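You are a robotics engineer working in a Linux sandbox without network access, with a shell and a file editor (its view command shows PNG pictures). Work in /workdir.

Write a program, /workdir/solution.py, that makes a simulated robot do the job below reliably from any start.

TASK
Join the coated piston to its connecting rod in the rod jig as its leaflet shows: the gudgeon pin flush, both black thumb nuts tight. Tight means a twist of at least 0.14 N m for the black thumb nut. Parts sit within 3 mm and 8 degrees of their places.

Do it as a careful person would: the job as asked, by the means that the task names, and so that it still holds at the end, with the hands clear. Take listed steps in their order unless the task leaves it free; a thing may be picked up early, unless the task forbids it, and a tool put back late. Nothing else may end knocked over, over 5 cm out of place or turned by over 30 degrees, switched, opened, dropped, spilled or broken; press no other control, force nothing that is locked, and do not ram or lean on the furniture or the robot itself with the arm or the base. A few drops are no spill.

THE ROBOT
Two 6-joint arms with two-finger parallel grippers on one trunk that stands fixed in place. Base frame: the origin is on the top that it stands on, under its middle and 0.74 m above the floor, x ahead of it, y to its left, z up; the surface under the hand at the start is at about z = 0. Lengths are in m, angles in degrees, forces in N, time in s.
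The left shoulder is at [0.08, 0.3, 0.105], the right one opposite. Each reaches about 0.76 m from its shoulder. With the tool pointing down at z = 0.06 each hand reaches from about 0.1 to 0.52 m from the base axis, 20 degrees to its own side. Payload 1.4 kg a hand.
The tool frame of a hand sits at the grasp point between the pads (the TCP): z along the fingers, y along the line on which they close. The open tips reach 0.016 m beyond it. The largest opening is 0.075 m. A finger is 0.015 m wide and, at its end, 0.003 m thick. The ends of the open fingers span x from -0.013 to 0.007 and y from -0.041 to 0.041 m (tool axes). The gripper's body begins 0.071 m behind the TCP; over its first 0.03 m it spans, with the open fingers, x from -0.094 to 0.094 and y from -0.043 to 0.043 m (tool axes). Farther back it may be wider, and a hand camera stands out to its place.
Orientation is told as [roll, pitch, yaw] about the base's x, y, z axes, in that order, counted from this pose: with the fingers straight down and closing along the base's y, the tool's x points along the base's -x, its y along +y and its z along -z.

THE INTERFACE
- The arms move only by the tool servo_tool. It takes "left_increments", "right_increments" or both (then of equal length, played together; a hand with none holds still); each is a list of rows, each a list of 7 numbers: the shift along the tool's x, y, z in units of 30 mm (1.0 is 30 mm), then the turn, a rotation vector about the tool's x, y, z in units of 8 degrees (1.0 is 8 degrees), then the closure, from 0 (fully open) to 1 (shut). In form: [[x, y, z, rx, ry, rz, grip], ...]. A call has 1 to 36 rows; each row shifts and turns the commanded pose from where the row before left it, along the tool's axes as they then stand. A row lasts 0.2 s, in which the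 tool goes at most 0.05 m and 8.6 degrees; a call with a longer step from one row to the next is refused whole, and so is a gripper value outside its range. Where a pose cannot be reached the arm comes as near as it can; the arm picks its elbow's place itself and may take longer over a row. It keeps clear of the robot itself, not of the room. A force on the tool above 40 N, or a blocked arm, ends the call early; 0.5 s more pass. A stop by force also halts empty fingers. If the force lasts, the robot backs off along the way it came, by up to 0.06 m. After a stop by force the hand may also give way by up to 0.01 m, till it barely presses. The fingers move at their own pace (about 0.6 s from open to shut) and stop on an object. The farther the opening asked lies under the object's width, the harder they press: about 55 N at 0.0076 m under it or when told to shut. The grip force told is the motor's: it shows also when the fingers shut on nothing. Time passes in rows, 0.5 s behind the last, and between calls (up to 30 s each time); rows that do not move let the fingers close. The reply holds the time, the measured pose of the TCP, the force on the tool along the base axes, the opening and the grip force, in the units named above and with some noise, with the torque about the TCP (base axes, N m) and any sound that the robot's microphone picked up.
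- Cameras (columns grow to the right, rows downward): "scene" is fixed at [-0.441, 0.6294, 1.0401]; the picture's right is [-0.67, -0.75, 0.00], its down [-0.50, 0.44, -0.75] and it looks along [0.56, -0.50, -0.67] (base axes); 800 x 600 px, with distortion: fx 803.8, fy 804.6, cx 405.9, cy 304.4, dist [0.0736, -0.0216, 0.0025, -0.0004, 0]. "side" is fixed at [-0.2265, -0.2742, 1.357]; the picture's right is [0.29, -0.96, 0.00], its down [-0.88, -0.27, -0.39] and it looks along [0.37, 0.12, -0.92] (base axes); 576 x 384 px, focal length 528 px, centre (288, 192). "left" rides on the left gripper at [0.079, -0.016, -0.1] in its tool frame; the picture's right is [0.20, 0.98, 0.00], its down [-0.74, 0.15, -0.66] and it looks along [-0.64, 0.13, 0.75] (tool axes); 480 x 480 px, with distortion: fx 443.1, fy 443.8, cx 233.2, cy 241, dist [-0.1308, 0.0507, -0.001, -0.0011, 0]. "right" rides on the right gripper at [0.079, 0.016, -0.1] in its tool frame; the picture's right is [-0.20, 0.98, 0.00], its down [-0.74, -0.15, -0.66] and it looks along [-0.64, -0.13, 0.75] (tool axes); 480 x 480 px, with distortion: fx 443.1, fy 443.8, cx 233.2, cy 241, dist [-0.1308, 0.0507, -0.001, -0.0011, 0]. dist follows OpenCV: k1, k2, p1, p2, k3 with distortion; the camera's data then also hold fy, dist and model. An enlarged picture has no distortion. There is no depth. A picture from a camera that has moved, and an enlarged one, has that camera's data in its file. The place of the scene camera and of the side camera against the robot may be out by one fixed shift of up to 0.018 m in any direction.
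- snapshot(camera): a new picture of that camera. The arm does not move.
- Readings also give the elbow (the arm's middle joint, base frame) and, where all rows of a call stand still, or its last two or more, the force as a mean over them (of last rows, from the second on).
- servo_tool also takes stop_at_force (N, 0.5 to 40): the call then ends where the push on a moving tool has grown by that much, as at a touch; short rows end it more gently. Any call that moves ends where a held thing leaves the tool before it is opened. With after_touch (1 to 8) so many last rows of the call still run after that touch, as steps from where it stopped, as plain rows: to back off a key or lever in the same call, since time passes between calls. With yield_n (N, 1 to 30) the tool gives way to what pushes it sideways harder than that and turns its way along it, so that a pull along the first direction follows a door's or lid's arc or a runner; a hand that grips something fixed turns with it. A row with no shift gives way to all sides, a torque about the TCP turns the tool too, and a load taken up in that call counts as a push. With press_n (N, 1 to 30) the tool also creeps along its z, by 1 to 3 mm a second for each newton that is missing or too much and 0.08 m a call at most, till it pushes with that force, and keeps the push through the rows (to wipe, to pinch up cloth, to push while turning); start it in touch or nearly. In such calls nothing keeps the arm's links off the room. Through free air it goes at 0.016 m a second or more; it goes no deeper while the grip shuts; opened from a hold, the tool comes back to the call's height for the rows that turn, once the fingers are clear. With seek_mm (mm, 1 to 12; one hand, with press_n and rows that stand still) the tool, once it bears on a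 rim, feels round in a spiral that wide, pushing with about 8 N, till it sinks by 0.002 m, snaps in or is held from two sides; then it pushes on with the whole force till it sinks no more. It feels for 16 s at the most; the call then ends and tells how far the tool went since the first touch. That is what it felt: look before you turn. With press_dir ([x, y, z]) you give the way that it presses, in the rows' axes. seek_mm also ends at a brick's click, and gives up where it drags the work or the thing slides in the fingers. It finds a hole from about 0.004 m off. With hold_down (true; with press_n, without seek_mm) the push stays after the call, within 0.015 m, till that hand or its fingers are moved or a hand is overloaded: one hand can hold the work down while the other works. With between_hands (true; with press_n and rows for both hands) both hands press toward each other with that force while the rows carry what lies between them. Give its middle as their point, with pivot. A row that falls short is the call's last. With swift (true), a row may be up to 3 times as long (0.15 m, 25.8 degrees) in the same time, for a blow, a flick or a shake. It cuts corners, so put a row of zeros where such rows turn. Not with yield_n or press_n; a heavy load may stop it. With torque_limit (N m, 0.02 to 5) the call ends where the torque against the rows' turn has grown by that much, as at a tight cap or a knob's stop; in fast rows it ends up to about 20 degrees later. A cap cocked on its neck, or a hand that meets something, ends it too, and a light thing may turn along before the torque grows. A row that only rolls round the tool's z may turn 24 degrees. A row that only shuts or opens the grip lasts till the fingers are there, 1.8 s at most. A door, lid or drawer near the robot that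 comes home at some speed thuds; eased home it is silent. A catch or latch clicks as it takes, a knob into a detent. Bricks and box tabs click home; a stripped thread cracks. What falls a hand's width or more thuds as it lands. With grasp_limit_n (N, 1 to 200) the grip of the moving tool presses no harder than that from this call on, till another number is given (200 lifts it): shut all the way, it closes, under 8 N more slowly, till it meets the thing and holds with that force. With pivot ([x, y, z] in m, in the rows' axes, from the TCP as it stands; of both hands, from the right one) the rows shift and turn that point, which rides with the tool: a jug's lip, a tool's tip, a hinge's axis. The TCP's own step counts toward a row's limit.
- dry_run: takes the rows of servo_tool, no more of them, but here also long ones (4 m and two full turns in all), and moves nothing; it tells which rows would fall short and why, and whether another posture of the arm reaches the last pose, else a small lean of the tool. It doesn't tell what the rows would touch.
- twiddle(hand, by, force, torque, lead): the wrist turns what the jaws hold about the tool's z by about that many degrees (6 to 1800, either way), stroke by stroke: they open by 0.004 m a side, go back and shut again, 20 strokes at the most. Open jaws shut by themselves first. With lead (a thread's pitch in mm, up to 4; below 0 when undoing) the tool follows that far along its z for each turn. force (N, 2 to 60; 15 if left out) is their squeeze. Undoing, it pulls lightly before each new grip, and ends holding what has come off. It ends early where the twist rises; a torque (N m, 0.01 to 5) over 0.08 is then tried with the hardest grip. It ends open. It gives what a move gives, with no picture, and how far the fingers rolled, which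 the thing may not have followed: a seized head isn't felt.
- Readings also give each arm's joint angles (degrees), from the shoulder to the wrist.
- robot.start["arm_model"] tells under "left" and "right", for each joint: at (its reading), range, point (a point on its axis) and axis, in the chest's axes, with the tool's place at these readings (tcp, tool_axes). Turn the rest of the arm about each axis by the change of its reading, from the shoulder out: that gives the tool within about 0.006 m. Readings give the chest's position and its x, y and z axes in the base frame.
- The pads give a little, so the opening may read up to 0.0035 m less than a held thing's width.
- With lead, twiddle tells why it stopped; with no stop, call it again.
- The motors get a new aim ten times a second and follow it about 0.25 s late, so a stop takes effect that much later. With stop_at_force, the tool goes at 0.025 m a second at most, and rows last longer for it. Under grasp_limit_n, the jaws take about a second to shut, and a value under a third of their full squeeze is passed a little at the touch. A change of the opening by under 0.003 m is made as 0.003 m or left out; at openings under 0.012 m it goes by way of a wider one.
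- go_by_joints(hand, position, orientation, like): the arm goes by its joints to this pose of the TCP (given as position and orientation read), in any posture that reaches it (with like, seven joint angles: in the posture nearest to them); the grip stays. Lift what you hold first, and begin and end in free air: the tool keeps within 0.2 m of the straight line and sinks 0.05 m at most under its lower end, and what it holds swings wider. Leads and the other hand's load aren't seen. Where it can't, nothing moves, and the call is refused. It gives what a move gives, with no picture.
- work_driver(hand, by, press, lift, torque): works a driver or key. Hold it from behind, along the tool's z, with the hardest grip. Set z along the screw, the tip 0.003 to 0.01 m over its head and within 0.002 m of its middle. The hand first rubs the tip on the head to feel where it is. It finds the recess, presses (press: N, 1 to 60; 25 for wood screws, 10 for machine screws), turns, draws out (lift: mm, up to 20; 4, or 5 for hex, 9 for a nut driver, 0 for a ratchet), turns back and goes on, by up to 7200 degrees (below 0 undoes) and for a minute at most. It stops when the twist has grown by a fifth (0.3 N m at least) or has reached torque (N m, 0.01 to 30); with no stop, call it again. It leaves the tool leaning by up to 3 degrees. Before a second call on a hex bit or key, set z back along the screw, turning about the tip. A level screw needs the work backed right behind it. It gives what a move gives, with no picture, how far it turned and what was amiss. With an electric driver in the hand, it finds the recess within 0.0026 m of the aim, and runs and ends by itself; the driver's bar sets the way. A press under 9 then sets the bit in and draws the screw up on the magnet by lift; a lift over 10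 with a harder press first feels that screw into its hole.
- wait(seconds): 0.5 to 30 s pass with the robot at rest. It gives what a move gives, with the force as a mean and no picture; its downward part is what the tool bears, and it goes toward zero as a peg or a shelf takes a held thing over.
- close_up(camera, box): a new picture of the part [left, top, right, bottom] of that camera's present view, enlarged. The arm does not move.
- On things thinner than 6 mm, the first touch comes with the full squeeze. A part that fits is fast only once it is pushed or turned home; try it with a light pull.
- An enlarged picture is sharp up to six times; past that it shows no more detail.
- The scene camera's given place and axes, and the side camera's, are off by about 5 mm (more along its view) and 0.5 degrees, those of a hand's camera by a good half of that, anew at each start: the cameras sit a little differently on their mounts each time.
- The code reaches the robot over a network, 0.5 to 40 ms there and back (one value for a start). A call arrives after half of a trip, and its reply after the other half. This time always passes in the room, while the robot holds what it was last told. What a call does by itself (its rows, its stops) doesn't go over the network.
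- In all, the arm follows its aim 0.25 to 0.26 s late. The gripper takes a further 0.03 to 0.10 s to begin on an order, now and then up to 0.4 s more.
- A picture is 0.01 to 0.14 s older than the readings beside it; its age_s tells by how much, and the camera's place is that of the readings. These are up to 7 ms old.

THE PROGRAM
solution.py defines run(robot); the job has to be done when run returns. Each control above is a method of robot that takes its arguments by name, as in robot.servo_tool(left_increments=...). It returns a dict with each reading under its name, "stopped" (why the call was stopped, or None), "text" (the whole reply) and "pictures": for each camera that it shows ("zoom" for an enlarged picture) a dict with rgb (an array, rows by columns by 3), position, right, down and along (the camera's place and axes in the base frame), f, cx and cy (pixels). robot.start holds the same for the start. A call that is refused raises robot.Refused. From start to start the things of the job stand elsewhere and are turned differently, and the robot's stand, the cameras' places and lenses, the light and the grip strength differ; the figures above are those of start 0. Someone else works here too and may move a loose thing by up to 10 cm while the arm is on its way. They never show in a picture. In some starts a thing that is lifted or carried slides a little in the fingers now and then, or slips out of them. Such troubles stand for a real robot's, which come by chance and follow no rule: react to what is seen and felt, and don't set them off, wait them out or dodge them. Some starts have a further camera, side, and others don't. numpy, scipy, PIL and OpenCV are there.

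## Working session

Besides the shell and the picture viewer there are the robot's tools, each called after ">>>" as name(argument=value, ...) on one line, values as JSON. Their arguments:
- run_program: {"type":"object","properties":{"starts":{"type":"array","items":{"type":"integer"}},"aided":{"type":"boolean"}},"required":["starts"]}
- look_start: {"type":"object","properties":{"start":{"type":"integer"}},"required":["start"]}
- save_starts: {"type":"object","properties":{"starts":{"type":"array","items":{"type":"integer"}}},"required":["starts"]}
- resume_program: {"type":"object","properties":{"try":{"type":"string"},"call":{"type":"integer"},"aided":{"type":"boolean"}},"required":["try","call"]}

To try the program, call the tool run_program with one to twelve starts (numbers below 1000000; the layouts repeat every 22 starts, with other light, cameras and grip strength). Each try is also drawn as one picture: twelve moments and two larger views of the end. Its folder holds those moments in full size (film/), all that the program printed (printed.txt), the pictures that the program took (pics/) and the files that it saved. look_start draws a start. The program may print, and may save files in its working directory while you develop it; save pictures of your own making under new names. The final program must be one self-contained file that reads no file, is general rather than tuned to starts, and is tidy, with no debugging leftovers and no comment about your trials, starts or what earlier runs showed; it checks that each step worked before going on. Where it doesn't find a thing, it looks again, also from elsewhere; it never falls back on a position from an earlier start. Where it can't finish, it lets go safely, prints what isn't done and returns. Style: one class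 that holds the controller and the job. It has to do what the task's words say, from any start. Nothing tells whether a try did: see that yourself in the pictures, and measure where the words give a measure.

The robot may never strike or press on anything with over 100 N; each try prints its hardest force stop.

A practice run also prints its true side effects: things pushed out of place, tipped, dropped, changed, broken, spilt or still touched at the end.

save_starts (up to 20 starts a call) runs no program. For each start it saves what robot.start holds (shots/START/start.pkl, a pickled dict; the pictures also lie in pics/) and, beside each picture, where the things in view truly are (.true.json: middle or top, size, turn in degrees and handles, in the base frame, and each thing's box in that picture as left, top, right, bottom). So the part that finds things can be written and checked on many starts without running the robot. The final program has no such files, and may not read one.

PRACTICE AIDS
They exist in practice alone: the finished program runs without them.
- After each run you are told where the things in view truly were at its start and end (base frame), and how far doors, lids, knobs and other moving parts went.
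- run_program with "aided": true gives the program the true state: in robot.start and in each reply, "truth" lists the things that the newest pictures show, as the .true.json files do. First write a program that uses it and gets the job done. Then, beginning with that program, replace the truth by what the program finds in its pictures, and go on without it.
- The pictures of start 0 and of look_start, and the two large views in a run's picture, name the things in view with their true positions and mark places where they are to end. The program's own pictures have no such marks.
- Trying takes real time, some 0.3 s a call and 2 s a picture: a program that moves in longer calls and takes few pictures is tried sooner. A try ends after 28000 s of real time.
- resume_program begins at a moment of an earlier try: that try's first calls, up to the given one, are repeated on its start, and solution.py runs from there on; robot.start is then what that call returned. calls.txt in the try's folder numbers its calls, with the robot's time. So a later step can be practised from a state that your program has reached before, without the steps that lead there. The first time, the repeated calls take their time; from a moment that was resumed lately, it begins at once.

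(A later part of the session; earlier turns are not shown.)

```bash
cd /workdir && cat src/b_things.py
```

```text
# ---------------------------------------------------------------- the things of the job

PLATE, CUP_FLOOR, BORE, ROD_LENGTH, CAP_BLOCK = 8.4, 2.25, 29.35, 73.35, 15.7
STUD, STUD_LENGTH, PIN_END = 28.0, 29.3, 24.3


def jig_mesh():
    solids = [block(-74.35, 74.35, -59.45, 59.45, 0, PLATE), tube(29.4, 33.9, PLATE, PLATE + 3.1, sides=48)]
    for a in (1, -1):
        solids.append(block(a * 37.8, a * 48.75, -13.35, 13.35, PLATE, PLATE + 93.75))
        for b in (1, -1):
            lip = [(8.45, 76.2), (13.35, 76.2), (13.35, 94.15), (10.75, 94.15), (8.45, 90.1)]
            solids += [prism([(b * y, PLATE + z) for y, z in lip], a * 33.05, a * 37.8, 'x'),
                       tube(2, 4.9, PLATE, PLATE + 2, at=(a * 62.85, b * 47.85, 0), sides=16)]
    return mesh(*solids)


def piston_mesh():
    profile = [(0, 0), *((25.8, z) for z in (0, 18.25, 20.5, 38.45, 41.15, 45.7)), (23.8, 45.7), (21, 40), (21, 8), (0, 8)]
    points, faces = lathe(profile, sides=48)
    flat = np.isin(np.arange(len(points)) % len(profile), (3, 4))
    points[flat, 1] = np.clip(points[flat, 1], -23.85 * MM, 23.85 * MM)
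    solids = [(points, faces)]
    solids += [tube(24.8, 25.82, *groove, sides=48) for groove in ((6.4, 7.8), (11.2, 12.35), (15.45, 17.15))]
    for a in (1, -1):
        solids += [block(-12.7, 12.7, a * 8.25, a * 19.8, 8, 40.45),
                   tube(0, 8.4, a * 8.2, a * 23.9, axis='y', at=(0, 0, BORE))]
    return mesh(*solids)


def rod_mesh():
    solids = [tube(8.55, 11.6, -7.65, 7.65, axis='y'), prism([(-5.75, 9.9), (5.75, 9.9), (11, 52.5), (-11, 52.5)], -1, 1),
              tube(16.65, 23, -7.85, 7.85, axis='y', at=(0, 0, ROD_LENGTH), arc=(180, 360))]
    for a in (1, -1):
        solids += [prism([(a * 6.75, 8.4), (a * 12.05, 52.5), (a * 9.05, 52.5), (a * 3.85, 9.4)], -5.65, 5.65),
                   block(a * 17.45, a * 36.65, -7.7, 7.7, ROD_LENGTH - 21.4, ROD_LENGTH - 0.05),
                   tube(0, 2.5, ROD_LENGTH - 1, ROD_LENGTH + STUD_LENGTH, at=(a * STUD, 0, 0), sides=16)]
    return mesh(*solids)


def cap_mesh():
    solids = [tube(16.85, 22.3, -7.9, 7.9, axis='y', arc=(0, 180))]
    for a in (1, -1):
        solids += [block(a * 20.5, a * 36.9, -7.75, 7.75, 0.05, CAP_BLOCK),
                   tube(0, 3.05, 1, CAP_BLOCK + 0.05, at=(a * STUD, 0, 0), sides=16)]
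    return mesh(*solids)


def flanged(inner, outer, rim, inside, outside):
    return [(inner, -outside), (rim, -outside), (rim, -inside), (outer, -inside),
            (outer, inside), (rim, inside), (rim, outside), (inner, outside)]


JIG = jig_mesh()
POSTS = mesh(block(33, 50, -14, 14, 0, 104), block(-50, -33, -14, 14, 0, 104))
SHAPES = dict(
    cup=mesh(lathe([(0, 0), (29, 0), (29, 13.75), (26.55, 13.75), (26.55, CUP_FLOOR), (0, CUP_FLOOR)], sides=48)),
    piston=piston_mesh(),
    rod=rod_mesh(),
    pin=mesh(lathe([(4.6, -PIN_END), (6.85, -PIN_END), (8, -22.8), (8, 22.8), (6.85, PIN_END), (4.6, PIN_END)], axis='y'),
             gloss=2.5),
    shell=mesh(lathe(flanged(13.8, 16.45, 19.5, 8.4, 10.4), axis='y', arc=(180, 360))),
    spool=mesh(lathe(flanged(0, 13.6, 16.05, 11.1, 15.25), axis='y')),
    cap=cap_mesh(),
    nut=mesh(lathe([(2.8, 0), (5.05, 0), (5.05, 8.65), (9.95, 8.65), (9.95, 18.55), (9.1, 19.6), (2.8, 19.6)])))

UPRIGHT, OVERTURNED, ON_FACE = np.eye(4), turned(EY, 180), turned(EX, 90)
ON_EDGE, ON_SKIRT = turned(EY, 65), [ON_FACE @ turned(EZ, roll) for roll in range(0, 180, 30)]
FLAT, LEANING = np.array([0.01, 0.01, 0.01, 0.03, 0.03, 0.2]), np.array([0.01, 0.01, 0.01, 0.2, 0.2, 0.2])

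# The turns that leave a part the same.
TWO_WAYS = np.array([UPRIGHT, turned(EZ, 180)])
ROUND_Z = np.array([turned(EZ, angle) for angle in range(0, 360, 15)])
ROUND_Y = np.array([way @ turned(EY, angle) for way in TWO_WAYS for angle in range(0, 360, 10)])

# For each kind of part: its colour, its symmetry, the turns that it usually and rarely lies in, how flat it lies, its
# weight and the squeeze that it is held with (N), its play when in place, and where it can be held: a point (mm), the
# fingers' line and the width.
KINDS = dict(
    cup=Record(colour='red', alike=ROUND_Z, rests=[UPRIGHT], rare=[OVERTURNED, ON_FACE], slack=FLAT, weight=0.1, squeeze=10,
               play=spread((0.3, 0.3, 0.2), (0.15, 0.15, 1)), grips=[((0, 0, 12), EY, 58.5)]),
    piston=Record(colour='grey', alike=TWO_WAYS, rests=[UPRIGHT], rare=[OVERTURNED, *ON_SKIRT], slack=FLAT, weight=1.2, squeeze=50,
                  play=spread((0.8, 0.8, 0.3), (0.2, 0.2, 3)),
                  grips=[((0, 0, 41.6), (x, 1, 0), 51.5) for x in (-0.42, -0.33, 0.33, 0.42)]),
    rod=Record(colour='grey', alike=TWO_WAYS, rests=[ON_FACE], rare=[ON_EDGE], slack=FLAT, weight=2.1, squeeze=50,
               play=spread((0.7, 0.9, 0.4), (1, 0.6, 1.5)),
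               grips=[((0, 0, z), EX, 23) for z in (30, 36, 41.5)] + [((0, 0, 91), EX, 61.5)]),
    pin=Record(colour='white', alike=ROUND_Y, rests=[UPRIGHT], rare=[ON_FACE], slack=LEANING, weight=0.5, squeeze=40,
               play=spread((0.8, 1.5, 0.4), (0.6, 1, 2)), grips=[((0, 18, 0), EX, 16)]),
    shell=Record(colour='copper', alike=TWO_WAYS, rests=[UPRIGHT, OVERTURNED], rare=[ON_FACE], slack=LEANING, weight=0.1,
                 squeeze=14, play=spread((0.6, 1.2, 0.5), (1.5, 3, 2)),
                 grips=[((x, 0, z), EY, 21) for x, z in ((0, -18), (9, -15), (15.5, -7))]),
    spool=Record(colour='white', alike=ROUND_Y, rests=[UPRIGHT], rare=[ON_FACE], slack=LEANING, weight=0.3, squeeze=14,
                 play=spread((0.6, 1.3, 0.5), (1.5, 1, 2)), grips=[((0, 0, 0), EY, 30.5)]),
    cap=Record(colour='grey', alike=TWO_WAYS, rests=[UPRIGHT], rare=[ON_FACE], slack=FLAT, weight=1.1, squeeze=35,
               play=spread((0.7, 1.2, 0.5), (1.5, 0.8, 1.5)), grips=[((x, 0, z), EY, 16) for x, z in ((0, 21), (28, 11))]),
    nut=Record(colour='black', alike=ROUND_Z, rests=[UPRIGHT], rare=[OVERTURNED, ON_FACE], slack=LEANING, weight=0.1,
               squeeze=20, play=spread((0.8, 1.2, 0.7), (1.5, 1.5, 1)), grips=[((0, 0, 14), EY, 20)]))
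# Poorer grips, for moving a part on the table when it is hemmed in or has fallen over.
SPARE_GRIPS = dict(cup=[((0, 0, 4), EY, 58.5)], rod=[((24, 0, 67), EY, 15.5)], pin=[((0, 0, 0), EY, 49)],
                   piston=[((0, 0, z), rest[0, :3], 51.5) for z in (5, 30, 41.6) for rest in ON_SKIRT],
                   shell=[((0, 9.4, -3), EX, 39)], spool=[((0, 13, 0), EX, 32)], cap=[((0, 0, 8), EX, 74)])
PARTS = ('cup', 'piston', 'rod', 'shell', 'shell', 'spool', 'cap', 'pin', 'nut', 'nut')


def gate(mate, contact, lead, millimetres, degrees):
    return Record(mate=mate, contact=contact * MM, lead=lead * MM, fit=spread(millimetres, degrees))


def step(name, kind, place, run, gates, drop=1, ways=(EZ,), back=BACK_OFF):
    return [Record(name=name, kind=kind, place=place, way=way, run=run * MM, drop=drop * MM, back=back,
                   gates=[Record(point=-each.lead * way @ place[:3, :3], **vars(each)) for each in gates]) for way in ways]


def above(height, aside=0):
    return frame((aside * MM, 0, height * MM))


# The leaflet's steps, each with its ways. A part's place is given in the jig's axes. It comes in along a way (the run,
# mm) and is let go the drop (mm) short of its place. At a gate, so many mm short of its place, it meets a close fit with
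# a mate: there a point that leads it by so many mm has to be lined up within so many mm and degrees, in the jig's axes.
CUP_SEAT = PLATE + 0.4
SMALL_END = CUP_SEAT + CUP_FLOOR + BORE
BIG_END = SMALL_END + ROD_LENGTH
STUD_GATE = gate('rod', STUD_LENGTH - CAP_BLOCK, 0, (0.4, 0.4, 0.8), (2, 2, 6))
STEPS = [step('cup', 'cup', above(CUP_SEAT), 101, [gate('jig', 2.7, 0, (0.4, 0.4, 0.8), (0.8, 0.8, 6))], 0.3),
         step('piston', 'piston', above(CUP_SEAT + CUP_FLOOR), 99, [gate('cup', 11.5, 0, (0.5, 0.5, 0.8), 0.9)]),
         step('rod', 'rod', above(SMALL_END), 50,
              [gate('piston', 22.7, 11, (1.2, 0.4, 0.8), 1.1), gate('jig', 10.3, -52, (0.4, 0.7, 0.8), 0.8),
               gate('piston', 3.3, 11, (2.5, 0.35, 0.8), (1, 1.5, 2))]),
         step('gudgeon pin', 'pin', above(SMALL_END), 65,
              [gate('piston', 48.2, PIN_END, (0.6, 1, 0.6), (0.9, 6, 0.9))], 20, (EY, -EY)),
         step('lower shell', 'shell', above(BIG_END - 0.5), 56, [gate('rod', 10.8, 10, (1, 0.3, 0.8), (1, 1.5, 0.7))]),
         step('journal', 'spool', above(BIG_END - 1), 52, [gate('lower shell', 8.8, 0, (1, 0.35, 0.8), (0.9, 6, 0.9))]),
         step('upper shell', 'shell', above(BIG_END - 0.4) @ OVERTURNED, 38,
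              [gate('journal', 8, 0, (1, 0.35, 0.8), (1, 1.5, 0.9))], 4),
         step('cap', 'cap', above(BIG_END), 42,
              [gate('rod', STUD_LENGTH, 0, (0.35, 0.35, 0.8), (0.8, 0.6, 0.5)),
               gate('upper shell', 8.7, 0, (0.8, 0.35, 0.8), (1.2, 1, 1))], 4),
         step('near nut', 'nut', above(BIG_END + CAP_BLOCK, -STUD), 23, [STUD_GATE], 7, back=6 * MM),
         step('far nut', 'nut', above(BIG_END + CAP_BLOCK, STUD), 23, [STUD_GATE], 7, back=6 * MM)]

# The mates that tell only where they are, and whose turn they share. The bearing's parts are centred on the rod before
# they are let go, so that their plays don't add up.
GUIDES = dict(cup='jig', shell='rod', spool='rod')
CENTRING = Record(mate='rod', contact=0, point=np.zeros(3), fit=spread((2, 0.25, 2), (2, 6, 2)))
PUSH_GATE = Record(mate='piston', point=np.zeros(3), fit=spread((1, 0.4, 1), 3))
FLUSH, NEARLY_FLUSH, PUSH_OPENING = 0.7 * MM, 5.5 * MM, 13 * MM
CIRCLE = np.array([turned(EY, angle)[:3, 0] for angle in range(0, 360, 9)])
SHOVE, HARDEST_SHOVE = 2, 10
NUT_OPENING, OVER_NUT, THREAD_START = 30 * MM, 18 * MM, 5 * MM
NUT_SQUEEZE, STROKES, TIGHT = 35, 40, 0.25
ATTEMPTS, LEAN = 9, 14
HOVER, ENTERED = 1.5 * MM, 1.2 * MM
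NUDGES = [np.array(signs) * size for size in (1.5, 3)
          for signs in ((0, 0, 0), (0, 0, 0), (1, 1, 1), (-1, -1, -1), (1, -1, -1), (-1, 1, 1))]


def on_table(shape, turn, spot=(0, 0), height=0.0):
    """The pose of a shape that lies in some turn with its middle over a spot."""
    middle = carry(turn, shape.middle)
    return frame((spot[0] - middle[0], spot[1] - middle[1], height - carry(turn, shape.points)[:, 2].min())) @ turn


def nearest_up(kind, rests, pose):
    """Of the directions of a part that point up in some rests, the one that does so most nearly in a pose."""
    ups = np.concatenate([(rest @ KINDS[kind].alike)[:, 2, :3] for rest in rests]) @ pose[:3, :3].T
    return ups[np.argmax(ups[:, 2])]


def tipped(kind, pose, rests, most):
    """A part's pose on the table, tipped toward the nearest of some rests by some degrees at most."""
    shape, up = SHAPES[kind], nearest_up(kind, rests, pose)
    turn = turned(np.cross(up, EZ) / (np.hypot(*up[:2]) + 1e-9), min(angle_between(up, EZ), most))
    return on_table(shape, turn @ frame(axes=pose[:3, :3]), carry(pose, shape.middle), carry(pose, shape.points)[:, 2].min())


def pinch_width(shape, tool):
    """The opening at which the fingers meet a shape, with 2 mm to spare round them."""
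    x, y, z = carry(inverse(tool), cloud(shape, 2 * MM)).T
    depth, back, front = (np.array(FINGER)[::-1, :3] * MM).T
    inside = np.min([x - np.interp(z, depth, back), np.interp(z, depth, front) - x, depth[-1] - z], axis=0)
    return 2 * np.abs(y[inside > -2 * MM]).max() if z.min() > -0.055 else np.inf


@cache
def grasps(kind, spare=False):
    """The ways to hold a kind of part: the tool's poses in its axes, the widths and how good each hold is."""
    found, tried = [], set()
    grips = [(*grip, 0) for grip in KINDS[kind].grips] + [(*grip, 4) for grip in SPARE_GRIPS.get(kind, []) * spare]
    for (point, line, width, penalty), side in product(grips, (1, -1)):
        y = side * unit(np.array(line, float))
        level = frame(np.array(point) * MM, np.c_[np.cross(y, -EZ), y, -EZ])
        for tilt in range(0, 360, 5):
            centred = level @ turned(EY, tilt)
            alike = [tuple(each.ravel()) for each in (KINDS[kind].alike @ centred).round(4)]
            if alike[0] in tried:
                continue
            tried.update(alike)
            for bite, back in product((2, 3.5, 5, 7, 11), (0, 3)):
                tool = centred @ frame((back * MM, 0, (bite - FINGER[0][0]) * MM))
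                pinch = pinch_width(SHAPES[kind], tool)
                if pinch < (width + 3) * MM:
                    merit = np.interp(bite, (2, 5, 11), (2, 6, 7)) + 0.05 * back * (bite - 4) - penalty
                    found.append((tool, pinch, merit))
    return Record(**dict(zip(('tools', 'widths', 'merits'), map(np.array, zip(*found)))))


def nut_grasp(tilt):
    """The tool's pose in a nut's axes, with the fingers on all of its knurl and tilted about the line between them."""
    return frame((0, 0, 14 * MM), DOWN) @ turned(EY, tilt) @ frame((4 * MM, 0, (6 - FINGER[0][0]) * MM))


NUT_TILTS = np.arange(-25, 26, 5)
NUT_GRASPS = Record(tools=np.array([nut_grasp(tilt) for tilt in NUT_TILTS]), widths=np.full(len(NUT_TILTS), 20 * MM),
                    merits=6 - np.abs(NUT_TILTS) / 10)


def setting_grasps(kind):
    return NUT_GRASPS if kind == 'nut' else grasps(kind)


@cache
def pushes():
    """The ways in which the fingertips can stand against the pin's end, astride its hole, in the form of grasps."""
    tips, found = body_points(hand_bodies(np.eye(4), PUSH_OPENING)[:2], MM), []
    for slant, side in product(range(0, 75, 5), (90, -90)):
        tool = turned(EX, 90 + slant) @ turned(EZ, side)
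        _, y, z = carry(tool, tips).T
        found.append((frame((0, (PIN_END + 0.5) * MM - y.min(), -z[y < y.min() + 0.3 * MM].mean())) @ tool, PUSH_OPENING, 6 - slant / 30))
    return Record(**dict(zip(('tools', 'widths', 'merits'), map(np.array, zip(*found)))))


# What else stands on the bench: the leaflet and the tray, and in the jig's axes the trolley, the wall and other work.
LEAFLET = mesh(prism([(0, 0), (147, 258), (149, 258), (2, 0)], -206, 206))
LEAFLET_ROOM = mesh(prism([(-8, 0), (139, 262), (155, 262), (8, 0)], -213, 213))
TRAY_HEIGHT = 7
TRAY = mesh(block(-35.2, 35.2, -100.6, 100.6, 0, TRAY_HEIGHT))
FURNITURE = mesh(block(-400, 380, -700, -345, -20, 155), block(-60, 90, -530, -450, 0, 205),
                 block(-450, -310, -560, -420, 0, 420), block(370, 380, -600, 750, 0, 600),
                 block(-130, 175, 345, 600, 0, 50), prism([(175, 0), (370, 0), (323, 260)], 350, 750))
LEAFLET_ZONE = mesh(prism([(175, 0), (370, 0), (323, 260)], -350, 350))
WORK_AREA = mesh(block(-280, 290, -345, 335, 0, 45))
```

```bash
cd /workdir && sed -n 1,330p src/i_hands.py
```

```text
    # ------------------------------------------------------------ choosing a hold

    def ease(self, hand, tools):
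        """How readily an arm takes some poses: above the table, far from its joints' ends, with the fingers pointing
        down, and unlike those with which the present step has gone wrong."""
        margins = self.margin(hand, backward(self.arms[hand].base, tools))
        ratings = 0.2 * np.minimum(margins, 15) - np.arccos(-tools[..., 2, 2].clip(-1, 1))
        for failed in self.arms[hand].failures:
            ratings -= np.sum(tools[..., :3, :3] * failed[:3, :3], axis=(-1, -2)) > 1 + 2 * np.cos(15 * DEG)
        lowest = (tools[..., 2, :3] @ HAND_CORNERS[hand].T).min(-1) + tools[..., 2, 3]
        return np.where((margins > 2) & (lowest > 0), ratings, -np.inf)

    def rate(self, hand, tools, stop, opening, obstacles, least):
        """How well a hand gets to each of some poses at a stop and away, either backing off or by the stop's move."""
        ways = [tools] + [way for share in (1, 0.5, 0.2) for way in (frame(share * stop.move) @ tools, backed(tools, share * stop.back))]
        ratings, room = self.ease(hand, np.array(ways)).min(0), np.full(len(tools), np.inf)
        for way in ways:
            left = np.isfinite(ratings) & (room > least)
            if left.any():
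                joints = backward(self.arms[hand].base, way[left])
                room[left] = np.minimum(room[left], self.clearance(hand, joints, obstacles, opening, close=True))
        return np.where(room > least, ratings + np.minimum(0.65 * room / MM, 4), -np.inf)

    def best_hold(self, hand, part, holds, stops, obstacles, beaten):
        """Of some holds on a part, the best with which a hand gets to each stop and away again, or None.

        A stop is a pose of the part, the move that it leaves by, how far the empty hand backs off, the fingers' gap to
        the part and the room that they need. Each hold is first rated as if nothing were in the way, and checked only
        when that puts it ahead."""
        alike = KINDS[part.kind].alike
        tools = np.array([stop.pose @ alike @ holds.tools[:, None] for stop in stops])
        ratings, checked = self.ease(hand, tools) + 4, np.zeros(tools.shape[:3], bool)
        while True:
            totals = holds.merits + ratings.max(2).sum(0)
            best = np.argmax(totals)
            if totals[best] <= beaten:
                return None
            turns = ratings[:, best].argmax(1)
            pending = [k for k, turn in enumerate(turns) if not checked[k, best, turn]]
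            if not pending:
                return Record(hand=hand, part=part, stops=stops, rating=totals[best], width=holds.widths[best],
                              tools=alike[turns] @ holds.tools[best])
            k = pending[-1]
            hopes = holds.merits[:, None] + ratings[k] + np.delete(ratings, k, axis=0).max(2).sum(0)[:, None]
            hopes[checked[k]] = -np.inf
            batch = np.argsort(-hopes, axis=None)[:100]
            batch = np.unravel_index(batch[hopes.flat[batch] > beaten - 1e-9], hopes.shape)
            opening = holds.widths[batch[0]].max() + 2 * stops[k].gap
            ratings[k][batch] = self.rate(hand, tools[k][batch], stops[k], opening, obstacles, stops[k].room)
            checked[k][batch] = True

    def surroundings(self, *without):
        """For each hand, what it has to keep from, but for some parts, while the other one is parked."""
        return {hand: self.obstacles(hand, 7 * MM, without, arm_bodies(other, self.arms[other].base, PARKED, WIDEST))
                for hand, other in OTHER.items()}

    def choose(self, part, holds, courses, surroundings):
        """The best hand and hold for a part, on the best of some courses of stops, or None."""
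        best = None
        for hand, stops in product(HANDS, courses):
            best = self.best_hold(hand, part, holds, stops, surroundings[hand], best.rating if best else 0) or best
        return best

    def seat(self, step, gap=0.0, mate=None):
        """Where a step's part has to go, or a gap short of that, going by where one of its mates is."""
        mate = self.placed[mate or step.gates[-1].mate]
        guide = self.placed.get(GUIDES.get(mate.kind), mate)
        axes = guide.pose @ inverse(guide.place)
        return frame(mate.pose[:3, 3] - carry(axes, mate.place[:3, 3])) @ axes @ frame(step.way * gap) @ step.place

    def table_stop(self, pose):
        return Record(pose=pose, move=EZ * LIFT, back=BACK_OFF, gap=PICK_GAP, room=ROOMS[0], step=None)

    def jig_stop(self, step, gap):
        pose = self.seat(step, gap)
        move = self.seat(step, step.run)[:3, 3] - pose[:3, 3]
        return Record(pose=pose, move=move, back=step.back, gap=RELEASE_GAP, room=ROOMS[0], step=step)

    def plan(self, part, start, goals, surroundings):
        """The best hand, hold and way to take a part from one stop to any of some in the jig, or None."""
        return self.choose(part, setting_grasps(part.kind), [[start, goal] for goal in goals], surroundings)

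    def free_poses(self, part, rests):
        """Poses in which a part could lie on a free spot of the table, the roomier and more central ones rather first."""
        cells = self.table_cells(0.17)
        bodies = [*self.room.values(), *self.trunk(), *self.things(part)]
        room = distance_field(body_points(bodies, 4 * MM), 0.1)(cells + 5 * MM * EZ) - part.shape.radius
        merits = np.minimum(room, 0.04) - 0.2 * np.linalg.norm(cells - [0.26, -0.04, 0], axis=1)
        while rests and (room > 0.012).any():
            spot = cells[np.argmax(np.where(room > 0.012, merits + self.rng.normal(0, 0.015, len(cells)), -np.inf))]
            yield on_table(part.shape, turned(EZ, self.rng.uniform(0, 360)) @ rests[self.rng.integers(len(rests))], spot)

    def plan_leg(self, part, start, poses, surroundings):
        """The best plan for moving a part to one of some poses on the table, or None. It tips the last of the way itself."""
        courses = [[start, self.table_stop(tipped(part.kind, pose, [part.pose], LEAN))] for pose in poses]
        return self.choose(part, grasps(part.kind, True), courses, surroundings)

    def plan_relay(self, part, start, goals):
        """A plan to put a part down where it can be taken to a goal from; failing that, in another turn, or at all."""
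        kind, surroundings, options = KINDS[part.kind], self.surroundings(part), []
        poses = list(islice(self.free_poses(part, kind.rests * len(kind.rare) + kind.rare), 120))
        for pose in poses:
            onward = self.plan(part, self.table_stop(pose), goals, surroundings)
            leg = onward and self.plan_leg(part, start, [pose], surroundings)
            options += [(leg.rating + 2 * onward.rating, len(options), leg)] if leg else []
            if len(options) > 4:
                break
        if options:
            return max(options)[2]
        others = [pose for pose in poses if nearest_up(part.kind, [part.pose], pose)[2] < 0.7]
        return self.plan_leg(part, start, others[:40], surroundings) or self.plan_leg(part, start, poses[:20], surroundings)

    def open_up(self, part, holds, stops):
        """The best plan for getting to one of some stops, or None.

        Loose parts that are in the way are moved aside first. Where it is tight even so, the stops ask for less room."""
        courses = [[stop] for stop in stops]
        for room in ROOMS:
            for stop in stops:
                stop.room = room
            for _ in range(4):
                others = [each for each in self.loose() if each is not part and not self.in_jig(each)]
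                free = self.choose(part, holds, courses, self.surroundings(part, *others))
                plan = free and self.choose(part, holds, courses, self.surroundings(part))
                if not free or (plan and plan.rating > free.rating - 2.5) or not self.move_aside(others, free):
                    break
            if plan:
                return plan
        return None

    def move_aside(self, parts, plan):
        """Moves that one of some parts away which lies nearest to the hand in a plan; tells whether there was a way to."""
        stop, errand = plan.stops[0], self.errand
        tools = [frame(share * stop.move) @ stop.pose @ plan.tools[0] for share in (0, 1)]
        distances = cKDTree(body_points([body for tool in tools for body in hand_bodies(tool, plan.width)], 6 * MM)).query
        part = min(parts, key=lambda each: distances(carry(each.pose, each.shape.points))[0].min())
        for rests in (KINDS[part.kind].rests, KINDS[part.kind].rare):
            poses = (pose for pose in islice(self.free_poses(part, rests), 200) if distances(pose[:3, 3])[0] > 0.1)
            leg = self.plan_leg(part, self.table_stop(part.pose), islice(poses, 12), self.surroundings(part))
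            if leg:
                self.pick(leg)
                self.put_down(leg.hand, leg.stops[1].pose)
                self.errand = errand
                return True
        return False

    # ------------------------------------------------------------ taking a part and putting it down

    def go(self, hand, tool):
        joints = backward(self.arms[hand].base, tool)
        if self.margin(hand, joints) < -1 or not self.travel(hand, joints):
            raise Trouble('the %s hand found no way' % hand)

    def pick(self, plan):
        """Takes a part as planned, watching it on the way in, and lifts it."""
        hand, part, grasp, arm = plan.hand, plan.part, plan.tools[0], self.arms[plan.hand]
        self.errand = plan
        self.park(OTHER[hand])
        self.set_grip(hand, plan.width + 2 * PICK_GAP)
        self.go(hand, backed(part.pose @ grasp, BACK_OFF))
        self.unsettle(part, [2, 2, 0], [0, 0, 3])
        for length in (BACK_OFF, 18 * MM, 0):
            goal = backed(part.pose @ grasp, length)
            if length < BACK_OFF:
                self.shift(hand, backed(goal, 3 * MM * (length == 0)))
                self.settle(hand, goal, goal[:3, 3], spread(1.0 if length == 0 else 2.0, 1.2), length > 0)
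            if not self.look_at(hand, part) and length:
                raise Trouble('the %s is not where it was' % part.kind)
        self.settle(hand, part.pose @ grasp, self.tool(hand)[:3, 3], spread(0.7, 0.8), False)
        if np.linalg.norm((part.pose @ grasp - self.tool(hand))[:3, 3]) > 4 * MM:
            raise Trouble('the hand was held up on its way to the %s' % part.kind)
        self.set_grip(hand, 0, grasp_limit_n=KINDS[part.kind].squeeze)
        hold = inverse(self.tool(hand)) @ part.pose
        pinched = carry(hold, grasp[:3, 3])
        upright = rotation(np.cross(hold[:3, :3] @ grasp[:3, 1], EY))
        hold = frame(pinched * [1, 0, 1], upright) @ frame(-pinched) @ hold
        arm.load, arm.hold, arm.width, arm.misses = part, hold @ grasp @ inverse(plan.tools[1]), plan.width, 0
        self.note(self.readings)
        self.unsettle(part, [1.5, 0.7, 1.5], [1.5, 3, 1.5], self.tool(hand)[:3, :3], anew=True)
        self.check_grip(hand)
        self.shift(hand, frame(plan.stops[0].move) @ self.tool(hand))
        self.check_grip(hand)
        self.look_at(hand, part)

    def holds(self, hand):
        return -4.5 * MM < self.arms[hand].opening - self.arms[hand].width < 3 * MM

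    def check_grip(self, hand):
        if not self.holds(hand):
            raise Trouble('the %s is not in the hand' % self.arms[hand].load.kind)

    def check_hold(self, hand, step):
        """Checks that a part which has slid in the fingers can still be set in."""
        arm = self.arms[hand]
        if np.abs(pose_twist(arm.hold @ self.errand.tools[1]) / spread(2.5, 5)).max() > 1:
            obstacles, stop = self.surroundings(arm.load)[hand], self.jig_stop(step, step.drop)
            tools = self.aim(hand, step, step.drop)[None]
            if self.rate(hand, tools, stop, arm.width + 2 * RELEASE_GAP, obstacles, 0.6 * MM)[0] == -np.inf:
                raise Trouble('the %s has slid in the fingers' % arm.load.kind)

    def carry_to(self, hand, pose):
        """Takes the held part through the air to a pose; it may slide in the fingers on the way."""
        arm = self.arms[hand]
        self.go(hand, pose @ inverse(arm.hold))
        self.check_grip(hand)
        self.unsettle(arm.load, [1, 0.2, 1], [0.5, 2, 0.5], self.tool(hand)[:3, :3])
        self.look_at(hand, arm.load)

    def release(self, hand, back=BACK_OFF):
        """Lets go of the load and backs off."""
        arm, part = self.arms[hand], self.arms[hand].load
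        self.set_grip(hand, max(arm.width, arm.opening) + 2 * RELEASE_GAP)
        arm.load = None
        self.unsettle(part, [1, 1, 2], 2, anew=True)
        self.shift(hand, backed(self.tool(hand), back), 3 * MM, False)

    def put_down(self, hand, pose):
        arm, part = self.arms[hand], self.arms[hand].load
        self.carry_to(hand, frame(EZ * LIFT) @ pose)
        for height in (12 * MM, 4 * MM):
            self.shift(hand, frame(EZ * height) @ pose @ inverse(arm.hold))
        self.settle(hand, pose @ inverse(arm.hold), pose[:3, 3], spread((3, 3, 0.8), 1.5), False, 8)
        if part.pose[2, 3] > pose[2, 3] + 8 * MM:
            raise Trouble('the %s was held up on its way down' % part.kind)
        self.release(hand)
        pose = tipped(part.kind, part.pose, KINDS[part.kind].rests + KINDS[part.kind].rare, 2 * LEAN)
        self.found(part, pose, carry(pose, part.shape.middle) + EZ)
        if not self.look_at(hand, part):
            raise Trouble('the %s did not stay where it was put' % part.kind)

    def lay_down(self, hand):
        """Puts the held part back where it lay, or else on a free spot, as gently as its hold allows."""
        arm, part, home = self.arms[hand], self.arms[hand].load, self.errand.stops[0].pose
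        kind, obstacles, held = KINDS[part.kind], self.surroundings(part)[hand], [frame(axes=part.pose[:3, :3])]
        options = [(kind.rests, 0), (kind.rests, 5), (kind.rare, 0), (kind.rests, 15), (held, 0)]
        spots = (frame(EZ * height * MM) @ pose for rests, height in options for pose in islice(self.free_poses(part, rests), 40))
        for pose in chain([] if self.in_jig(part, home) else [home], spots):
            poses = pose @ kind.alike
            ratings = self.rate(hand, poses @ inverse(arm.hold), self.table_stop(pose), arm.width + 2 * RELEASE_GAP, obstacles, MM)
            if np.isfinite(ratings).any():
                return self.put_down(hand, poses[np.argmax(ratings)])
        raise Trouble('no spot was found for the %s' % part.kind)

    # ------------------------------------------------------------ bringing a part to its place

    def aim(self, hand, step, gap, mate=None):
        """The tool's pose that has the held part a gap short of its place."""
        return self.seat(step, gap, mate) @ inverse(self.arms[hand].hold)

    def gap(self, part, step, gate):
        """How far a part is short of its place."""
        seat = self.seat(step, 0, gate.mate)
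        return (carry(part.pose, gate.point) - carry(seat, gate.point)) @ seat[:3, :3] @ step.place[:3, :3].T @ step.way

    def stand_ins(self, hand, tools):
        """An arm's bodies with its tool at each of some poses, and as it is."""
        arm = self.arms[hand]
        postures = backward(arm.base, np.array([*tools, self.tool(hand)]))
        return [arm_bodies(hand, arm.base, joints, arm.opening) for joints in postures if np.isfinite(joints).all()]

    def post(self, hand, point, others, cost):
        """Brings a hand's camera, clear of some bodies, to that view of a point whose eye costs least."""
        arm = self.arms[hand]
        options = self.viewpoints(hand, point, (0.19, 0.3), (0, 55), 8000, others)[:120]
        order = np.argsort([cost(eye) for eye in (forward(arm.base, options) @ arm.mount)[:, :3, 3]])
        return any(self.travel(hand, joints) and self.take_bearings(hand) for joints in options[order[:4]])

    def post_watcher(self, hand, tools, part, pose, gate):
        """Brings the other hand's camera to where it adds most to what is known of how a part stands to a gate.

        The part will be at a pose then and the hand at the first of some poses, all of which the camera keeps clear of."""
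        worker = self.stand_ins(hand, tools)
        shown, mates = (part.shape, pose), [(each.shape, each.pose) for each in self.placed.values()]
        middle, point, scales = carry(pose, part.shape.middle), carry(pose, gate.point), self.scales(gate.fit)
        effects = self.thing_effects(part, point) - self.thing_effects(self.placed[gate.mate], point)
        known = np.linalg.inv(effects @ self.doubt @ effects.T + np.diag(0.2 * gate.fit ** 2))

        def cost(eye):
            view = imagined_view(eye, middle, 2 * part.shape.radius + 0.05)
            left = blur(view, [shown], worker[0] + mates, point) + blur(view, mates, worker[0] + [shown], point)
            return np.trace(scales @ np.linalg.inv(known + np.linalg.inv(left)) @ scales.T)

        return self.post(OTHER[hand], middle, sum(worker, [shown]), cost)

    def watch_gate(self, hand, step, gate):
        final = self.aim(hand, step, step.drop)
        tools = [self.aim(hand, step, gate.contact + HOVER), final, backed(final, step.back)]
        self.post_watcher(hand, tools, self.arms[hand].load, self.seat(step, gate.contact + HOVER), gate)
        self.follow(hand, False)

    def mates(self, part=None):
        return [each for each in self.placed.values() if each is not self.jig and each is not part]

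    def watch(self, part, hands=HANDS):
        """Sights a part and those that are in place; tells whether a camera found it, or None if none could show it."""
        found = [self.look_at(hand, part, self.mates(part)) for hand in hands]
        return max((each for each in found if each is not None), default=None)

    def inspect(self, part, gate):
        """Sights a part in the jig with both hands, each from where it sees most."""
        for hand in HANDS:
            self.post_watcher(hand, [], part, part.pose, gate)
        return self.watch(part)

    def jostle_mates(self, kept=0.95):
        for mate in self.mates():
            self.jostle(mate, kept)

    def follow(self, hand, touching):
        """Sights the held part and its mates again; where they may have touched, all of them may have moved."""
        arm, part = self.arms[hand], self.arms[hand].load
        self.unsettle(part, np.array([0.1, 0.03, 0.1]) * (1 + 2 * touching), 0.15 + 0.3 * touching, self.tool(hand)[:3, :3])
        if touching:
            self.jostle_mates()
        self.check_grip(hand)
        found = self.watch(part, [hand, OTHER[hand]])
        arm.misses = 0 if found else arm.misses + (found is not None)
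        if arm.misses > 2:
            raise Trouble('the %s was lost from sight' % part.kind)

    def steer(self, hand, step, gate, gap, nudge=np.zeros(3)):
        """The tool's goal for a gap, nudged aside where the fit is close, and where the gate's point is now."""
        aside = self.jig.pose[:3, :3] @ (nudge * gate.fit[:3] * (gate.fit[:3] < 0.75 * MM))
        return frame(aside) @ self.aim(hand, step, gap, gate.mate), carry(self.arms[hand].load.pose, gate.point)

    def inward(self, step):
        return -self.jig.pose[:3, :3] @ step.way

    def line_up(self, hand, step, gate, level, free, slack=1.0, nudge=np.zeros(3)):
```

```bash
cd /workdir && sed -n 330,698p src/i_hands.py; cat src/j_job.py
```

```text
    def line_up(self, hand, step, gate, level, free, slack=1.0, nudge=np.zeros(3)):
        """Brings the held part to a level, its gap short of its place, and lines it up there as well as the arm can.

        Where a part sticks that is no longer in free air, it is eased off and pushed on harder, a little aside."""
        def off(gap, tolerance):
            return np.linalg.norm(self.error(hand, *self.steer(hand, step, gate, gap, nudge), tolerance))

        part, force, wiggle, tries = self.arms[hand].load, SHOVE, 0, 0
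        loose = np.maximum(gate.fit, spread(1.2, 1.2)) if free else 2 * gate.fit
        for _ in range(25):
            gap = self.gap(part, step, gate)
            tries += abs(gap - level) < HOVER
            if off(level, slack * gate.fit) < 1.4 or tries > (7 if free else 3) or force > HARDEST_SHOVE:
                return
            if (gap < gate.contact or not free) and off(gap, np.maximum(2 * loose, spread(5, 5))) > 1:
                raise Trouble('the %s has jammed' % step.name)
            if free and off(gap, loose) > 2.5 and gap > level + 3 * MM:
                self.settle(hand, *self.steer(hand, step, gate, gap), loose)
            elif free and gap > level + 6 * MM:
                self.shift(hand, self.aim(hand, step, max(gap - 0.03, level + 0.3 * (gap - level)), gate.mate), 3 * MM)
            else:
                goal = self.steer(hand, step, gate, max(level, gap - 4 * MM), nudge + wiggle)
                tolerance, wiggle = slack * gate.fit if gap < level + 4 * MM else loose, 0
                if not self.advance(hand, *goal, tolerance, free, self.inward(step), force * (not free)):
                    force, wiggle = force + SHOVE, NUDGES[force // SHOVE] * (not free)
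                    self.settle(hand, *self.steer(hand, step, gate, gap + HOVER, nudge + wiggle), gate.fit, False, 8)
            self.follow(hand, not free)
            self.check_hold(hand, step)

    def thread(self, hand, step, gate, free):
        """Lines the held part up at a gate and leads it through; where it lands on the rim, tries again a little aside."""
        part = self.arms[hand].load
        for nudge in NUDGES:
            self.line_up(hand, step, gate, gate.contact + HOVER, free, nudge=nudge)
            if self.gap(part, step, gate) > gate.contact + 3 * HOVER:
                break
            for force in [0] if free else [0, 2 * SHOVE]:
                goal = self.steer(hand, step, gate, gate.contact - 2 * ENTERED, nudge)
                self.advance(hand, *goal, 1.4 * gate.fit, False, self.inward(step), force)
                self.follow(hand, True)
                if self.gap(part, step, gate) < gate.contact - ENTERED:
                    return
            self.check_hold(hand, step)
        raise Trouble('the %s did not go in' % step.name)

    def approach(self, hand, step, gate, free):
        """Brings the held part near a gate, and sights it there from two sides."""
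        self.watch_gate(hand, step, gate)
        if self.gap(self.arms[hand].load, step, gate) > gate.contact + 4 * HOVER:
            self.line_up(hand, step, gate, gate.contact + 3 * HOVER, free, 2.5)
        self.watch_gate(hand, step, gate)
        self.check_hold(hand, step)

    def set_in(self, hand, step):
        """Leads the held part through its gates and lets it go."""
        part = self.arms[hand].load
        for gate in step.gates:
            self.approach(hand, step, gate, gate is step.gates[0])
            self.thread(hand, step, gate, gate is step.gates[0])
        self.line_up(hand, step, gate, step.drop, False, 2)
        if self.gap(part, step, gate) > step.drop + 2 * HOVER:
            raise Trouble('the %s did not go home' % step.name)
        if GUIDES.get(part.kind) == 'rod':
            self.line_up(hand, step, CENTRING, step.drop, False)
        self.release(hand, step.back)
        self.jostle_mates(0.8)
        if step.way[2]:
            part.pose = frame(EZ * (THREAD_START * (part.kind == 'nut') - self.gap(part, step, gate))) @ part.pose

    def sits(self, part, step, gap=0.0):
        """Tells whether a part is in its place, or a gap short of it, as far as is known."""
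        limits = np.where(step.gates[-1].fit > 5 * DEG, np.pi, spread(2, 4))
        return np.abs(self.scales(limits) @ gap_at(part.pose[:3, 3], part.pose, self.seat(step, gap))).max() < 1

    def confirm(self, part, step):
        """Checks that a part sits in its place; in doubt, from other sides too."""
        if not (self.watch(part) and self.sits(part, step)) and not (self.inspect(part, step.gates[-1]) and self.sits(part, step)):
            raise Trouble('the %s does not sit right' % step.name)
        part.place, self.placed[step.name], spot = step.place, part, part.pose[:3, 3]
        self.jostle(part, 0)
        part.pose[:3, 3] = spot
        self.watch(part)

    # ------------------------------------------------------------ the pin

    def post_gauger(self, hand, tools, step):
        """Brings the other hand's camera to where it sees all of its own end of the pin's bore, aslant."""
        worker, seat = self.stand_ins(hand, tools), self.seat(step)
        outward = seat[:3, 1] * (1 if hand == 'right' else -1)
        end, screens = seat[:3, 3] + 26 * MM * outward, worker[0] + [(each.shape, each.pose) for each in self.placed.values()]

        def cost(eye):
            view = imagined_view(eye, end, 0.1)
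            rim = carry(inverse(view.pose), end + 12 * MM * CIRCLE @ seat[:3, :3].T)
            covered = hidden(view, rim, front_triangles(view, screens)).mean()
            return abs(angle_between(eye - end, outward) - 52) + 100 * (covered + np.linalg.norm(eye - end))

        return self.post(OTHER[hand], end, sum(worker, []), cost)

    def gauge(self, hand, part, step):
        """Finds where a nearly flush pin is in its bore, from its dark hole; tells whether a hand's camera showed that."""
        view, seat = self.enlarge(hand, part, self.mates(part)), self.seat(step)
        eye, gaps = carry(inverse(seat), view.pose[:3, 3]), np.linspace(-4.5, 4.5, 91) * MM
        ends = gaps[:, None, None] * step.way + np.sign(eye[1]) * PIN_END * MM * EY
        hole, face = (tones_at(view, carry(seat, ends + radius * MM * CIRCLE)) for radius in (3.8, 5.5))
        contrasts = (face - hole).mean(1)
        if contrasts.max() < max(0.4, 1.2 * contrasts[0], 1.2 * contrasts[-1]) or not 30 < angle_between(np.abs(eye), EY) < 72:
            return False
        part.pose = self.seat(step, gaps[np.argmax(contrasts)])
        self.unsettle(part, 0.3, 0.5, anew=True)
        return True

    def level(self, hand, step, stance):
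        """The gap that the pin has if it touches the fingertips."""
        return (self.seat(step) - self.tool(hand) @ inverse(stance))[:3, 3] @ self.inward(step)

    def push(self, hand, part, step, stance):
        """Drives the pin before the fingertips; tells whether it came nearly flush."""
        gap, force = self.gap(part, step, PUSH_GATE), SHOVE
        for _ in range(15):
            self.watch(self.placed['piston'])
            level = self.level(hand, step, stance)
            if level < NEARLY_FLUSH + MM or force > HARDEST_SHOVE:
                break
            free, tips = level > gap + 6 * MM, (self.tool(hand) @ inverse(stance))[:3, 3]
            goal = self.seat(step, max(NEARLY_FLUSH, gap + 3 * MM if free else level - 4 * MM)) @ stance
            if not self.advance(hand, goal, tips, 2 * PUSH_GATE.fit, free, self.inward(step), force * (not free)):
                force += SHOVE
            gap = min(gap, self.level(hand, step, stance))
            part.pose = self.seat(step, gap)
            self.jostle_mates()
        return level < NEARLY_FLUSH + MM

    def tap(self, hand, part, step, stance):
        """Drives the pin on pulse by pulse, till the other hand sees its far end come flush."""
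        for _ in range(30):
            self.jostle_mates()
            seen, level = self.gauge(OTHER[hand], part, step), self.level(hand, step, stance)
            gap = self.gap(part, step, PUSH_GATE) if seen else level - 1.2 * MM
            if gap < FLUSH / 2 or level < -3 * MM:
                break
            goal = self.seat(step, level - np.clip(max(gap, level - 2.5 * MM) / 2, 0.5 * MM, 1.5 * MM))
            self.settle(hand, goal @ stance, goal[:3, 3], spread((2, 0.25, 2), 6), tries=1)
            part.pose = self.seat(step, min(gap, level))

    def find_pin(self, part, step):
        """Sights the pin in its bore, or gauges it if it is nearly flush; tells whether it was there."""
        if abs(self.gap(part, step, PUSH_GATE)) > 4 * MM:
            found = self.watch(part)
        else:
            found = any(self.post_gauger(hand, [], step) and self.gauge(OTHER[hand], part, step) for hand in HANDS)
        self.unsettle(part, [0, 1.5 * (not found), 0], 0, self.jig.pose[:3, :3])
        return found or self.inspect(part, PUSH_GATE)

    def push_home(self, part, ways):
        """Pushes the pin in, from whichever side it stands out, till it is flush."""
        for _ in range(7):
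            if not self.find_pin(part, ways[0]):
                raise Trouble('the pin was lost from sight')
            gap, step = max(((self.gap(part, step, PUSH_GATE), step) for step in ways), key=lambda each: each[0])
            if gap < FLUSH:
                return
            stop = self.jig_stop(step, 3 * MM)
            stop.move, stop.back, stop.gap = stop.move * (gap + 0.012) / step.run, 0, 0
            plan = self.open_up(part, pushes(), [stop])
            if not plan:
                break
            hand, stance = plan.hand, plan.tools[0]
            tools = [self.seat(step, level) @ stance for level in (0, gap + 0.012)]
            self.park(OTHER[hand])
            self.go(hand, backed(tools[1], 0.02))
            self.set_grip(hand, PUSH_OPENING)
            self.shift(hand, tools[1])
            self.post_gauger(hand, tools, step)
            if self.push(hand, part, step, stance):
                self.tap(hand, part, step, stance)
            self.shift(hand, tools[1], 3 * MM, False)
        raise Trouble('the pin could not be pushed flush')

    # ------------------------------------------------------------ the nuts

    def plan_stroke(self, part, step):
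        """The hand with the longest stroke for a nut on its stud, and the tool's poses along it in the axes of the nut's seat."""
        options, rolls = [], np.array([turned(EZ, -angle) for angle in range(0, 360, 6)])
        for hand, obstacles in self.surroundings(part).items():
            for grasp, merit in zip(NUT_GRASPS.tools, NUT_GRASPS.merits):
                stop = Record(move=EZ * (THREAD_START + 3 * MM), back=0)
                free = np.isfinite(self.rate(hand, self.seat(step) @ rolls @ grasp, stop, NUT_OPENING, obstacles, MM))
                for first in np.flatnonzero(free & ~np.roll(free, 1)):
                    count = np.argmin(np.roll(free, -first))
                    options.append((count + 4 * merit, hand, np.roll(rolls, -first, axis=0)[1:count - 1] @ grasp))
        options = [option for option in options if len(option[2]) > 5]
        if not options:
            raise Trouble('the %s cannot be turned' % step.name)
        return max(options, key=lambda option: option[0])[1:]

    def turn_nut(self, hand, tools):
        """Takes a nut, turns it through the tool's poses and lets go; tells whether it got tight on the way."""
        arm = self.arms[hand]
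        self.set_grip(hand, 0, grasp_limit_n=NUT_SQUEEZE)
        held = abs(arm.opening - 19 * MM) < 3 * MM
        tight = held and not self.glide(hand, backward(arm.base, tools[1:]), False, torque_limit=TIGHT)
        tight = tight and 'torque' in str(self.readings['stopped']) and abs(arm.opening - 19 * MM) < 3 * MM
        self.set_grip(hand, NUT_OPENING)
        if not held:
            raise Trouble('the nut is not between the fingers')
        return tight

    def straddle(self, hand, part, step, stroke):
        """Brings the open fingers down round a nut, at a pose of its stroke that can be reached from above."""
        def poses(height):
            return self.seat(step, self.gap(part, step, step.gates[0]) + height) @ stroke

        margins = self.margin(hand, backward(self.arms[hand].base, poses(OVER_NUT)))
        entry = np.argmax(np.minimum(margins, 3) + np.abs(poses(0)[:, :3, 1] @ self.jig.pose[:3, 1]))
        self.park(OTHER[hand])
        self.set_grip(hand, NUT_OPENING)
        self.go(hand, poses(OVER_NUT)[entry])
        self.post_watcher(hand, poses(0)[::3], part, part.pose, step.gates[0])
        self.watch(part)
        self.settle(hand, poses(OVER_NUT)[entry], part.pose[:3, 3], spread(1.5, 2))
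        self.shift(hand, poses(3 * MM)[entry], 3 * MM, False)
        return poses(0)

    def screw_down(self, part, step):
        """Turns a nut down its stud till it is seated and has stopped two strokes in a row by its twist.

        Each stroke is aimed between the stud and the stud's place in the jig, which keeps the rod upright."""
        hand, stroke = self.plan_stroke(part, step)
        arm, gate, lifted, stops = self.arms[hand], step.gates[0], frame(EZ * 3 * MM), 0
        tools = self.straddle(hand, part, step, stroke)
        for _ in range(STROKES):
            here = np.argmax(tools[:, :3, 0] @ self.tool(hand)[:3, 0])
            self.glide_afresh(hand, backward(arm.base, np.r_[lifted @ tools[here:0:-1], tools[:1]]))
            self.jostle_mates()
            self.unsettle(part, [0.3, 0.3, 0.6], 0.5)
            self.watch(part)
            gap = self.gap(part, step, gate)
            if not self.entered(part, step):
                break
            seat = self.seat(step, gap, 'jig')
            seat[:3, 3] += (self.seat(step, gap) - seat)[:3, 3] * [0.5, 0.5, 1]
            tools = seat @ stroke
            self.settle(hand, tools[0], carry(seat, part.shape.middle), spread(1.2, 1.5), False, 8)
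            if np.linalg.norm((tools[0] - self.tool(hand))[:3, 3]) > 6 * MM:
                raise Trouble('the hand was held up at the %s' % step.name)
            stops = stops + 1 if self.turn_nut(hand, tools) and gap < 1.5 * MM else 0
            if stops == 2:
                return self.shift(hand, lifted @ self.tool(hand), 3 * MM, False)
        raise Trouble('the %s did not get tight' % step.name)

    # ------------------------------------------------------------ the steps

    def loose(self, kind=None):
        return [part for part in self.parts if kind in (None, part.kind) and part.place is None and part.pose is not None]

    def plan_pick(self, parts, goals):
        """A plan to take one of some parts to a goal, or else by way of the table, or None."""
        plans = [self.plan(part, self.table_stop(part.pose), goals, self.surroundings(part)) for part in parts]
        for part in parts:
            start = self.table_stop(part.pose)
            if not any(plans) and self.open_up(part, grasps(part.kind, True), [start]):
                plans = [self.plan(part, start, goals, self.surroundings(part)) or self.plan_relay(part, start, goals)]
        return max(filter(None, plans), key=lambda plan: plan.rating, default=None)

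    def fetch(self, ways):
        """Takes a part for a step in a hold that it can be set in with: one that lies in the jig, or the right way up."""
        kind, goals = ways[0].kind, [self.jig_stop(step, step.drop) for step in ways]
        if any(part.kind == kind for part in self.missing()):
            raise Trouble('a %s was not found' % kind)
        parts = self.loose(kind)
        parts = ([part for part in parts if self.in_jig(part)]
                 or [part for part in parts if nearest_up(kind, [ways[0].place], part.pose)[2] > 0.3] or parts)
        if self.open_up(parts[0], setting_grasps(kind), goals):
            for plan in islice(iter(lambda: self.plan_pick(parts, goals), None), 4):
                self.pick(plan)
                if plan.stops[1].step:
                    return plan
                self.put_down(plan.hand, plan.stops[1].pose)
        raise Trouble('no way was found to take the %s' % ways[0].name)

    def in_jig(self, part, pose=None):
        x, y, z = carry(inverse(self.jig.pose) @ (part.pose if pose is None else pose), part.shape.middle)
        return abs(x) < 0.045 and abs(y) < 0.03 + 0.05 * (z > 0.035)

    def entered(self, part, step):
        """Tells whether a part is in its place, or, if it is the pin or a nut, on its way there."""
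        gap = self.gap(part, step, step.gates[-1])
        if part.kind == 'nut':
            return gap < STUD_GATE.contact and np.linalg.norm(part.pose[:3, 3] - self.seat(step, max(gap, 0))[:3, 3]) < 4 * MM
        return self.sits(part, step, np.clip(gap, 0, 40 * MM) * (part.kind == 'pin'))

    def attempt(self, ways):
        begun = [(part, step) for part, step in product(self.loose(ways[0].kind), ways) if self.entered(part, step)]
        if begun:
            part, step = begun[0]
            self.errand = Record(part=part, stops=[], tools=[])
        else:
            plan = self.fetch(ways)
            part, step = plan.part, plan.stops[1].step
            self.carry_to(plan.hand, self.seat(step, step.run))
            self.set_in(plan.hand, step)
        if part.kind == 'pin':
            self.push_home(part, ways)
        if part.kind == 'nut':
            self.screw_down(part, step)
        self.confirm(part, step)

    def empty_hands(self):
        """Puts back what a hand still holds, with the other one out of its way, and parks both."""
        for hand in sorted(HANDS, key=lambda hand: self.arms[hand].load is not None):
            arm = self.arms[hand]
            if arm.load and self.holds(hand):
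                step = self.errand.stops[1].step
                if step and self.in_jig(arm.load):
                    out = self.seat(step, step.run) - self.seat(step, self.gap(arm.load, step, step.gates[-1]))
                    self.shift(hand, frame(out[:3, 3]) @ self.tool(hand), 3 * MM, False)
                self.park(OTHER[hand])
                self.lay_down(hand)
            elif arm.load:
                self.release(hand)
            elif self.clearance(hand, self.joints(hand)[None], self.obstacles(hand), arm.opening)[0] < 5 * MM:
                self.shift(hand, backed(self.tool(hand), BACK_OFF), 3 * MM, False)
            self.park(hand)
        for hand in HANDS:
            self.park(hand)

    def shows_at(self, part, pose, step):
        """Tells whether a part can be seen at about some pose in the jig; if not, it counts as missing."""
        part.pose = pose
        self.unsettle(part, 2, 3, anew=True)
        if not self.inspect(part, step.gates[-1]):
            part.pose = None
        for hand in HANDS:
            self.park(hand)
        return part.pose is not None

    def regroup(self, ways):
        """After a mishap: empties the hands and finds the part that was being handled anew.

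        It is looked for where it was last, then on the table, and then in its place, into which it may have fallen."""
        self.empty_hands()
        errand = self.errand
        if not errand or errand.part.place is not None:
            return self.recover()
        for stop, tool in zip(errand.stops, errand.tools):
            self.arms[errand.hand].failures.append(stop.pose @ tool)
        part, last = errand.part, errand.last if errand.part.pose is None else errand.part.pose
        self.errand = Record(part=part, last=last, stops=[], tools=[])
        inside, part.pose = self.in_jig(part, last), None
        if not (inside and self.shows_at(part, last, ways[0])):
            self.recover(last[:3, 3])
        if inside and part.pose is None and part.kind != 'pin':
            self.shows_at(part, self.seat(ways[0]), ways[0])

    def do(self, ways):
        """Carries out a step, starting afresh where something goes wrong; tells whether it is done."""
        self.errand = None
        for arm in self.arms.values():
            arm.failures = []
        for attempt in range(ATTEMPTS):
            try:
                if attempt:
                    self.regroup(ways)
                self.attempt(ways)
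                return True
            except self.mishaps as trouble:
                print('At the %s: %s.' % (ways[0].name, trouble))
        return False

    def go_over(self, ways):
        """Looks again at a step that is done, and mends it if later work has disturbed it; tells whether it holds."""
        part = self.placed.pop(ways[0].name)
        self.jostle(part, 0.5)
        part.place = None
        self.inspect(part, ways[0].gates[-1])
        return self.do(ways)

    def let_go(self):
        for _ in range(ATTEMPTS):
            try:
                return self.empty_hands()
            except self.mishaps as trouble:
                print('In letting go: %s.' % trouble)

    def run(self):
        """Carries out the leaflet's steps in order, then goes over the first nut and the pin once more."""
        steps = {ways[0].name: ways for ways in STEPS}
        tasks = [(self.do, ways) for ways in STEPS] + [(self.go_over, steps[name]) for name in ('near nut', 'gudgeon pin')]
        try:
            self.survey()
            while tasks and tasks[0][0](tasks[0][1]):
                tasks.pop(0)
        except self.mishaps as trouble:
            print('Giving up: %s.' % trouble)
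        self.let_go()
        left = dict.fromkeys(ways[0].name for _, ways in tasks)
        print('Not done: %s.' % ', '.join(left) if left else 'The piston is on its rod: the pin is flush and both nuts are tight.')
```

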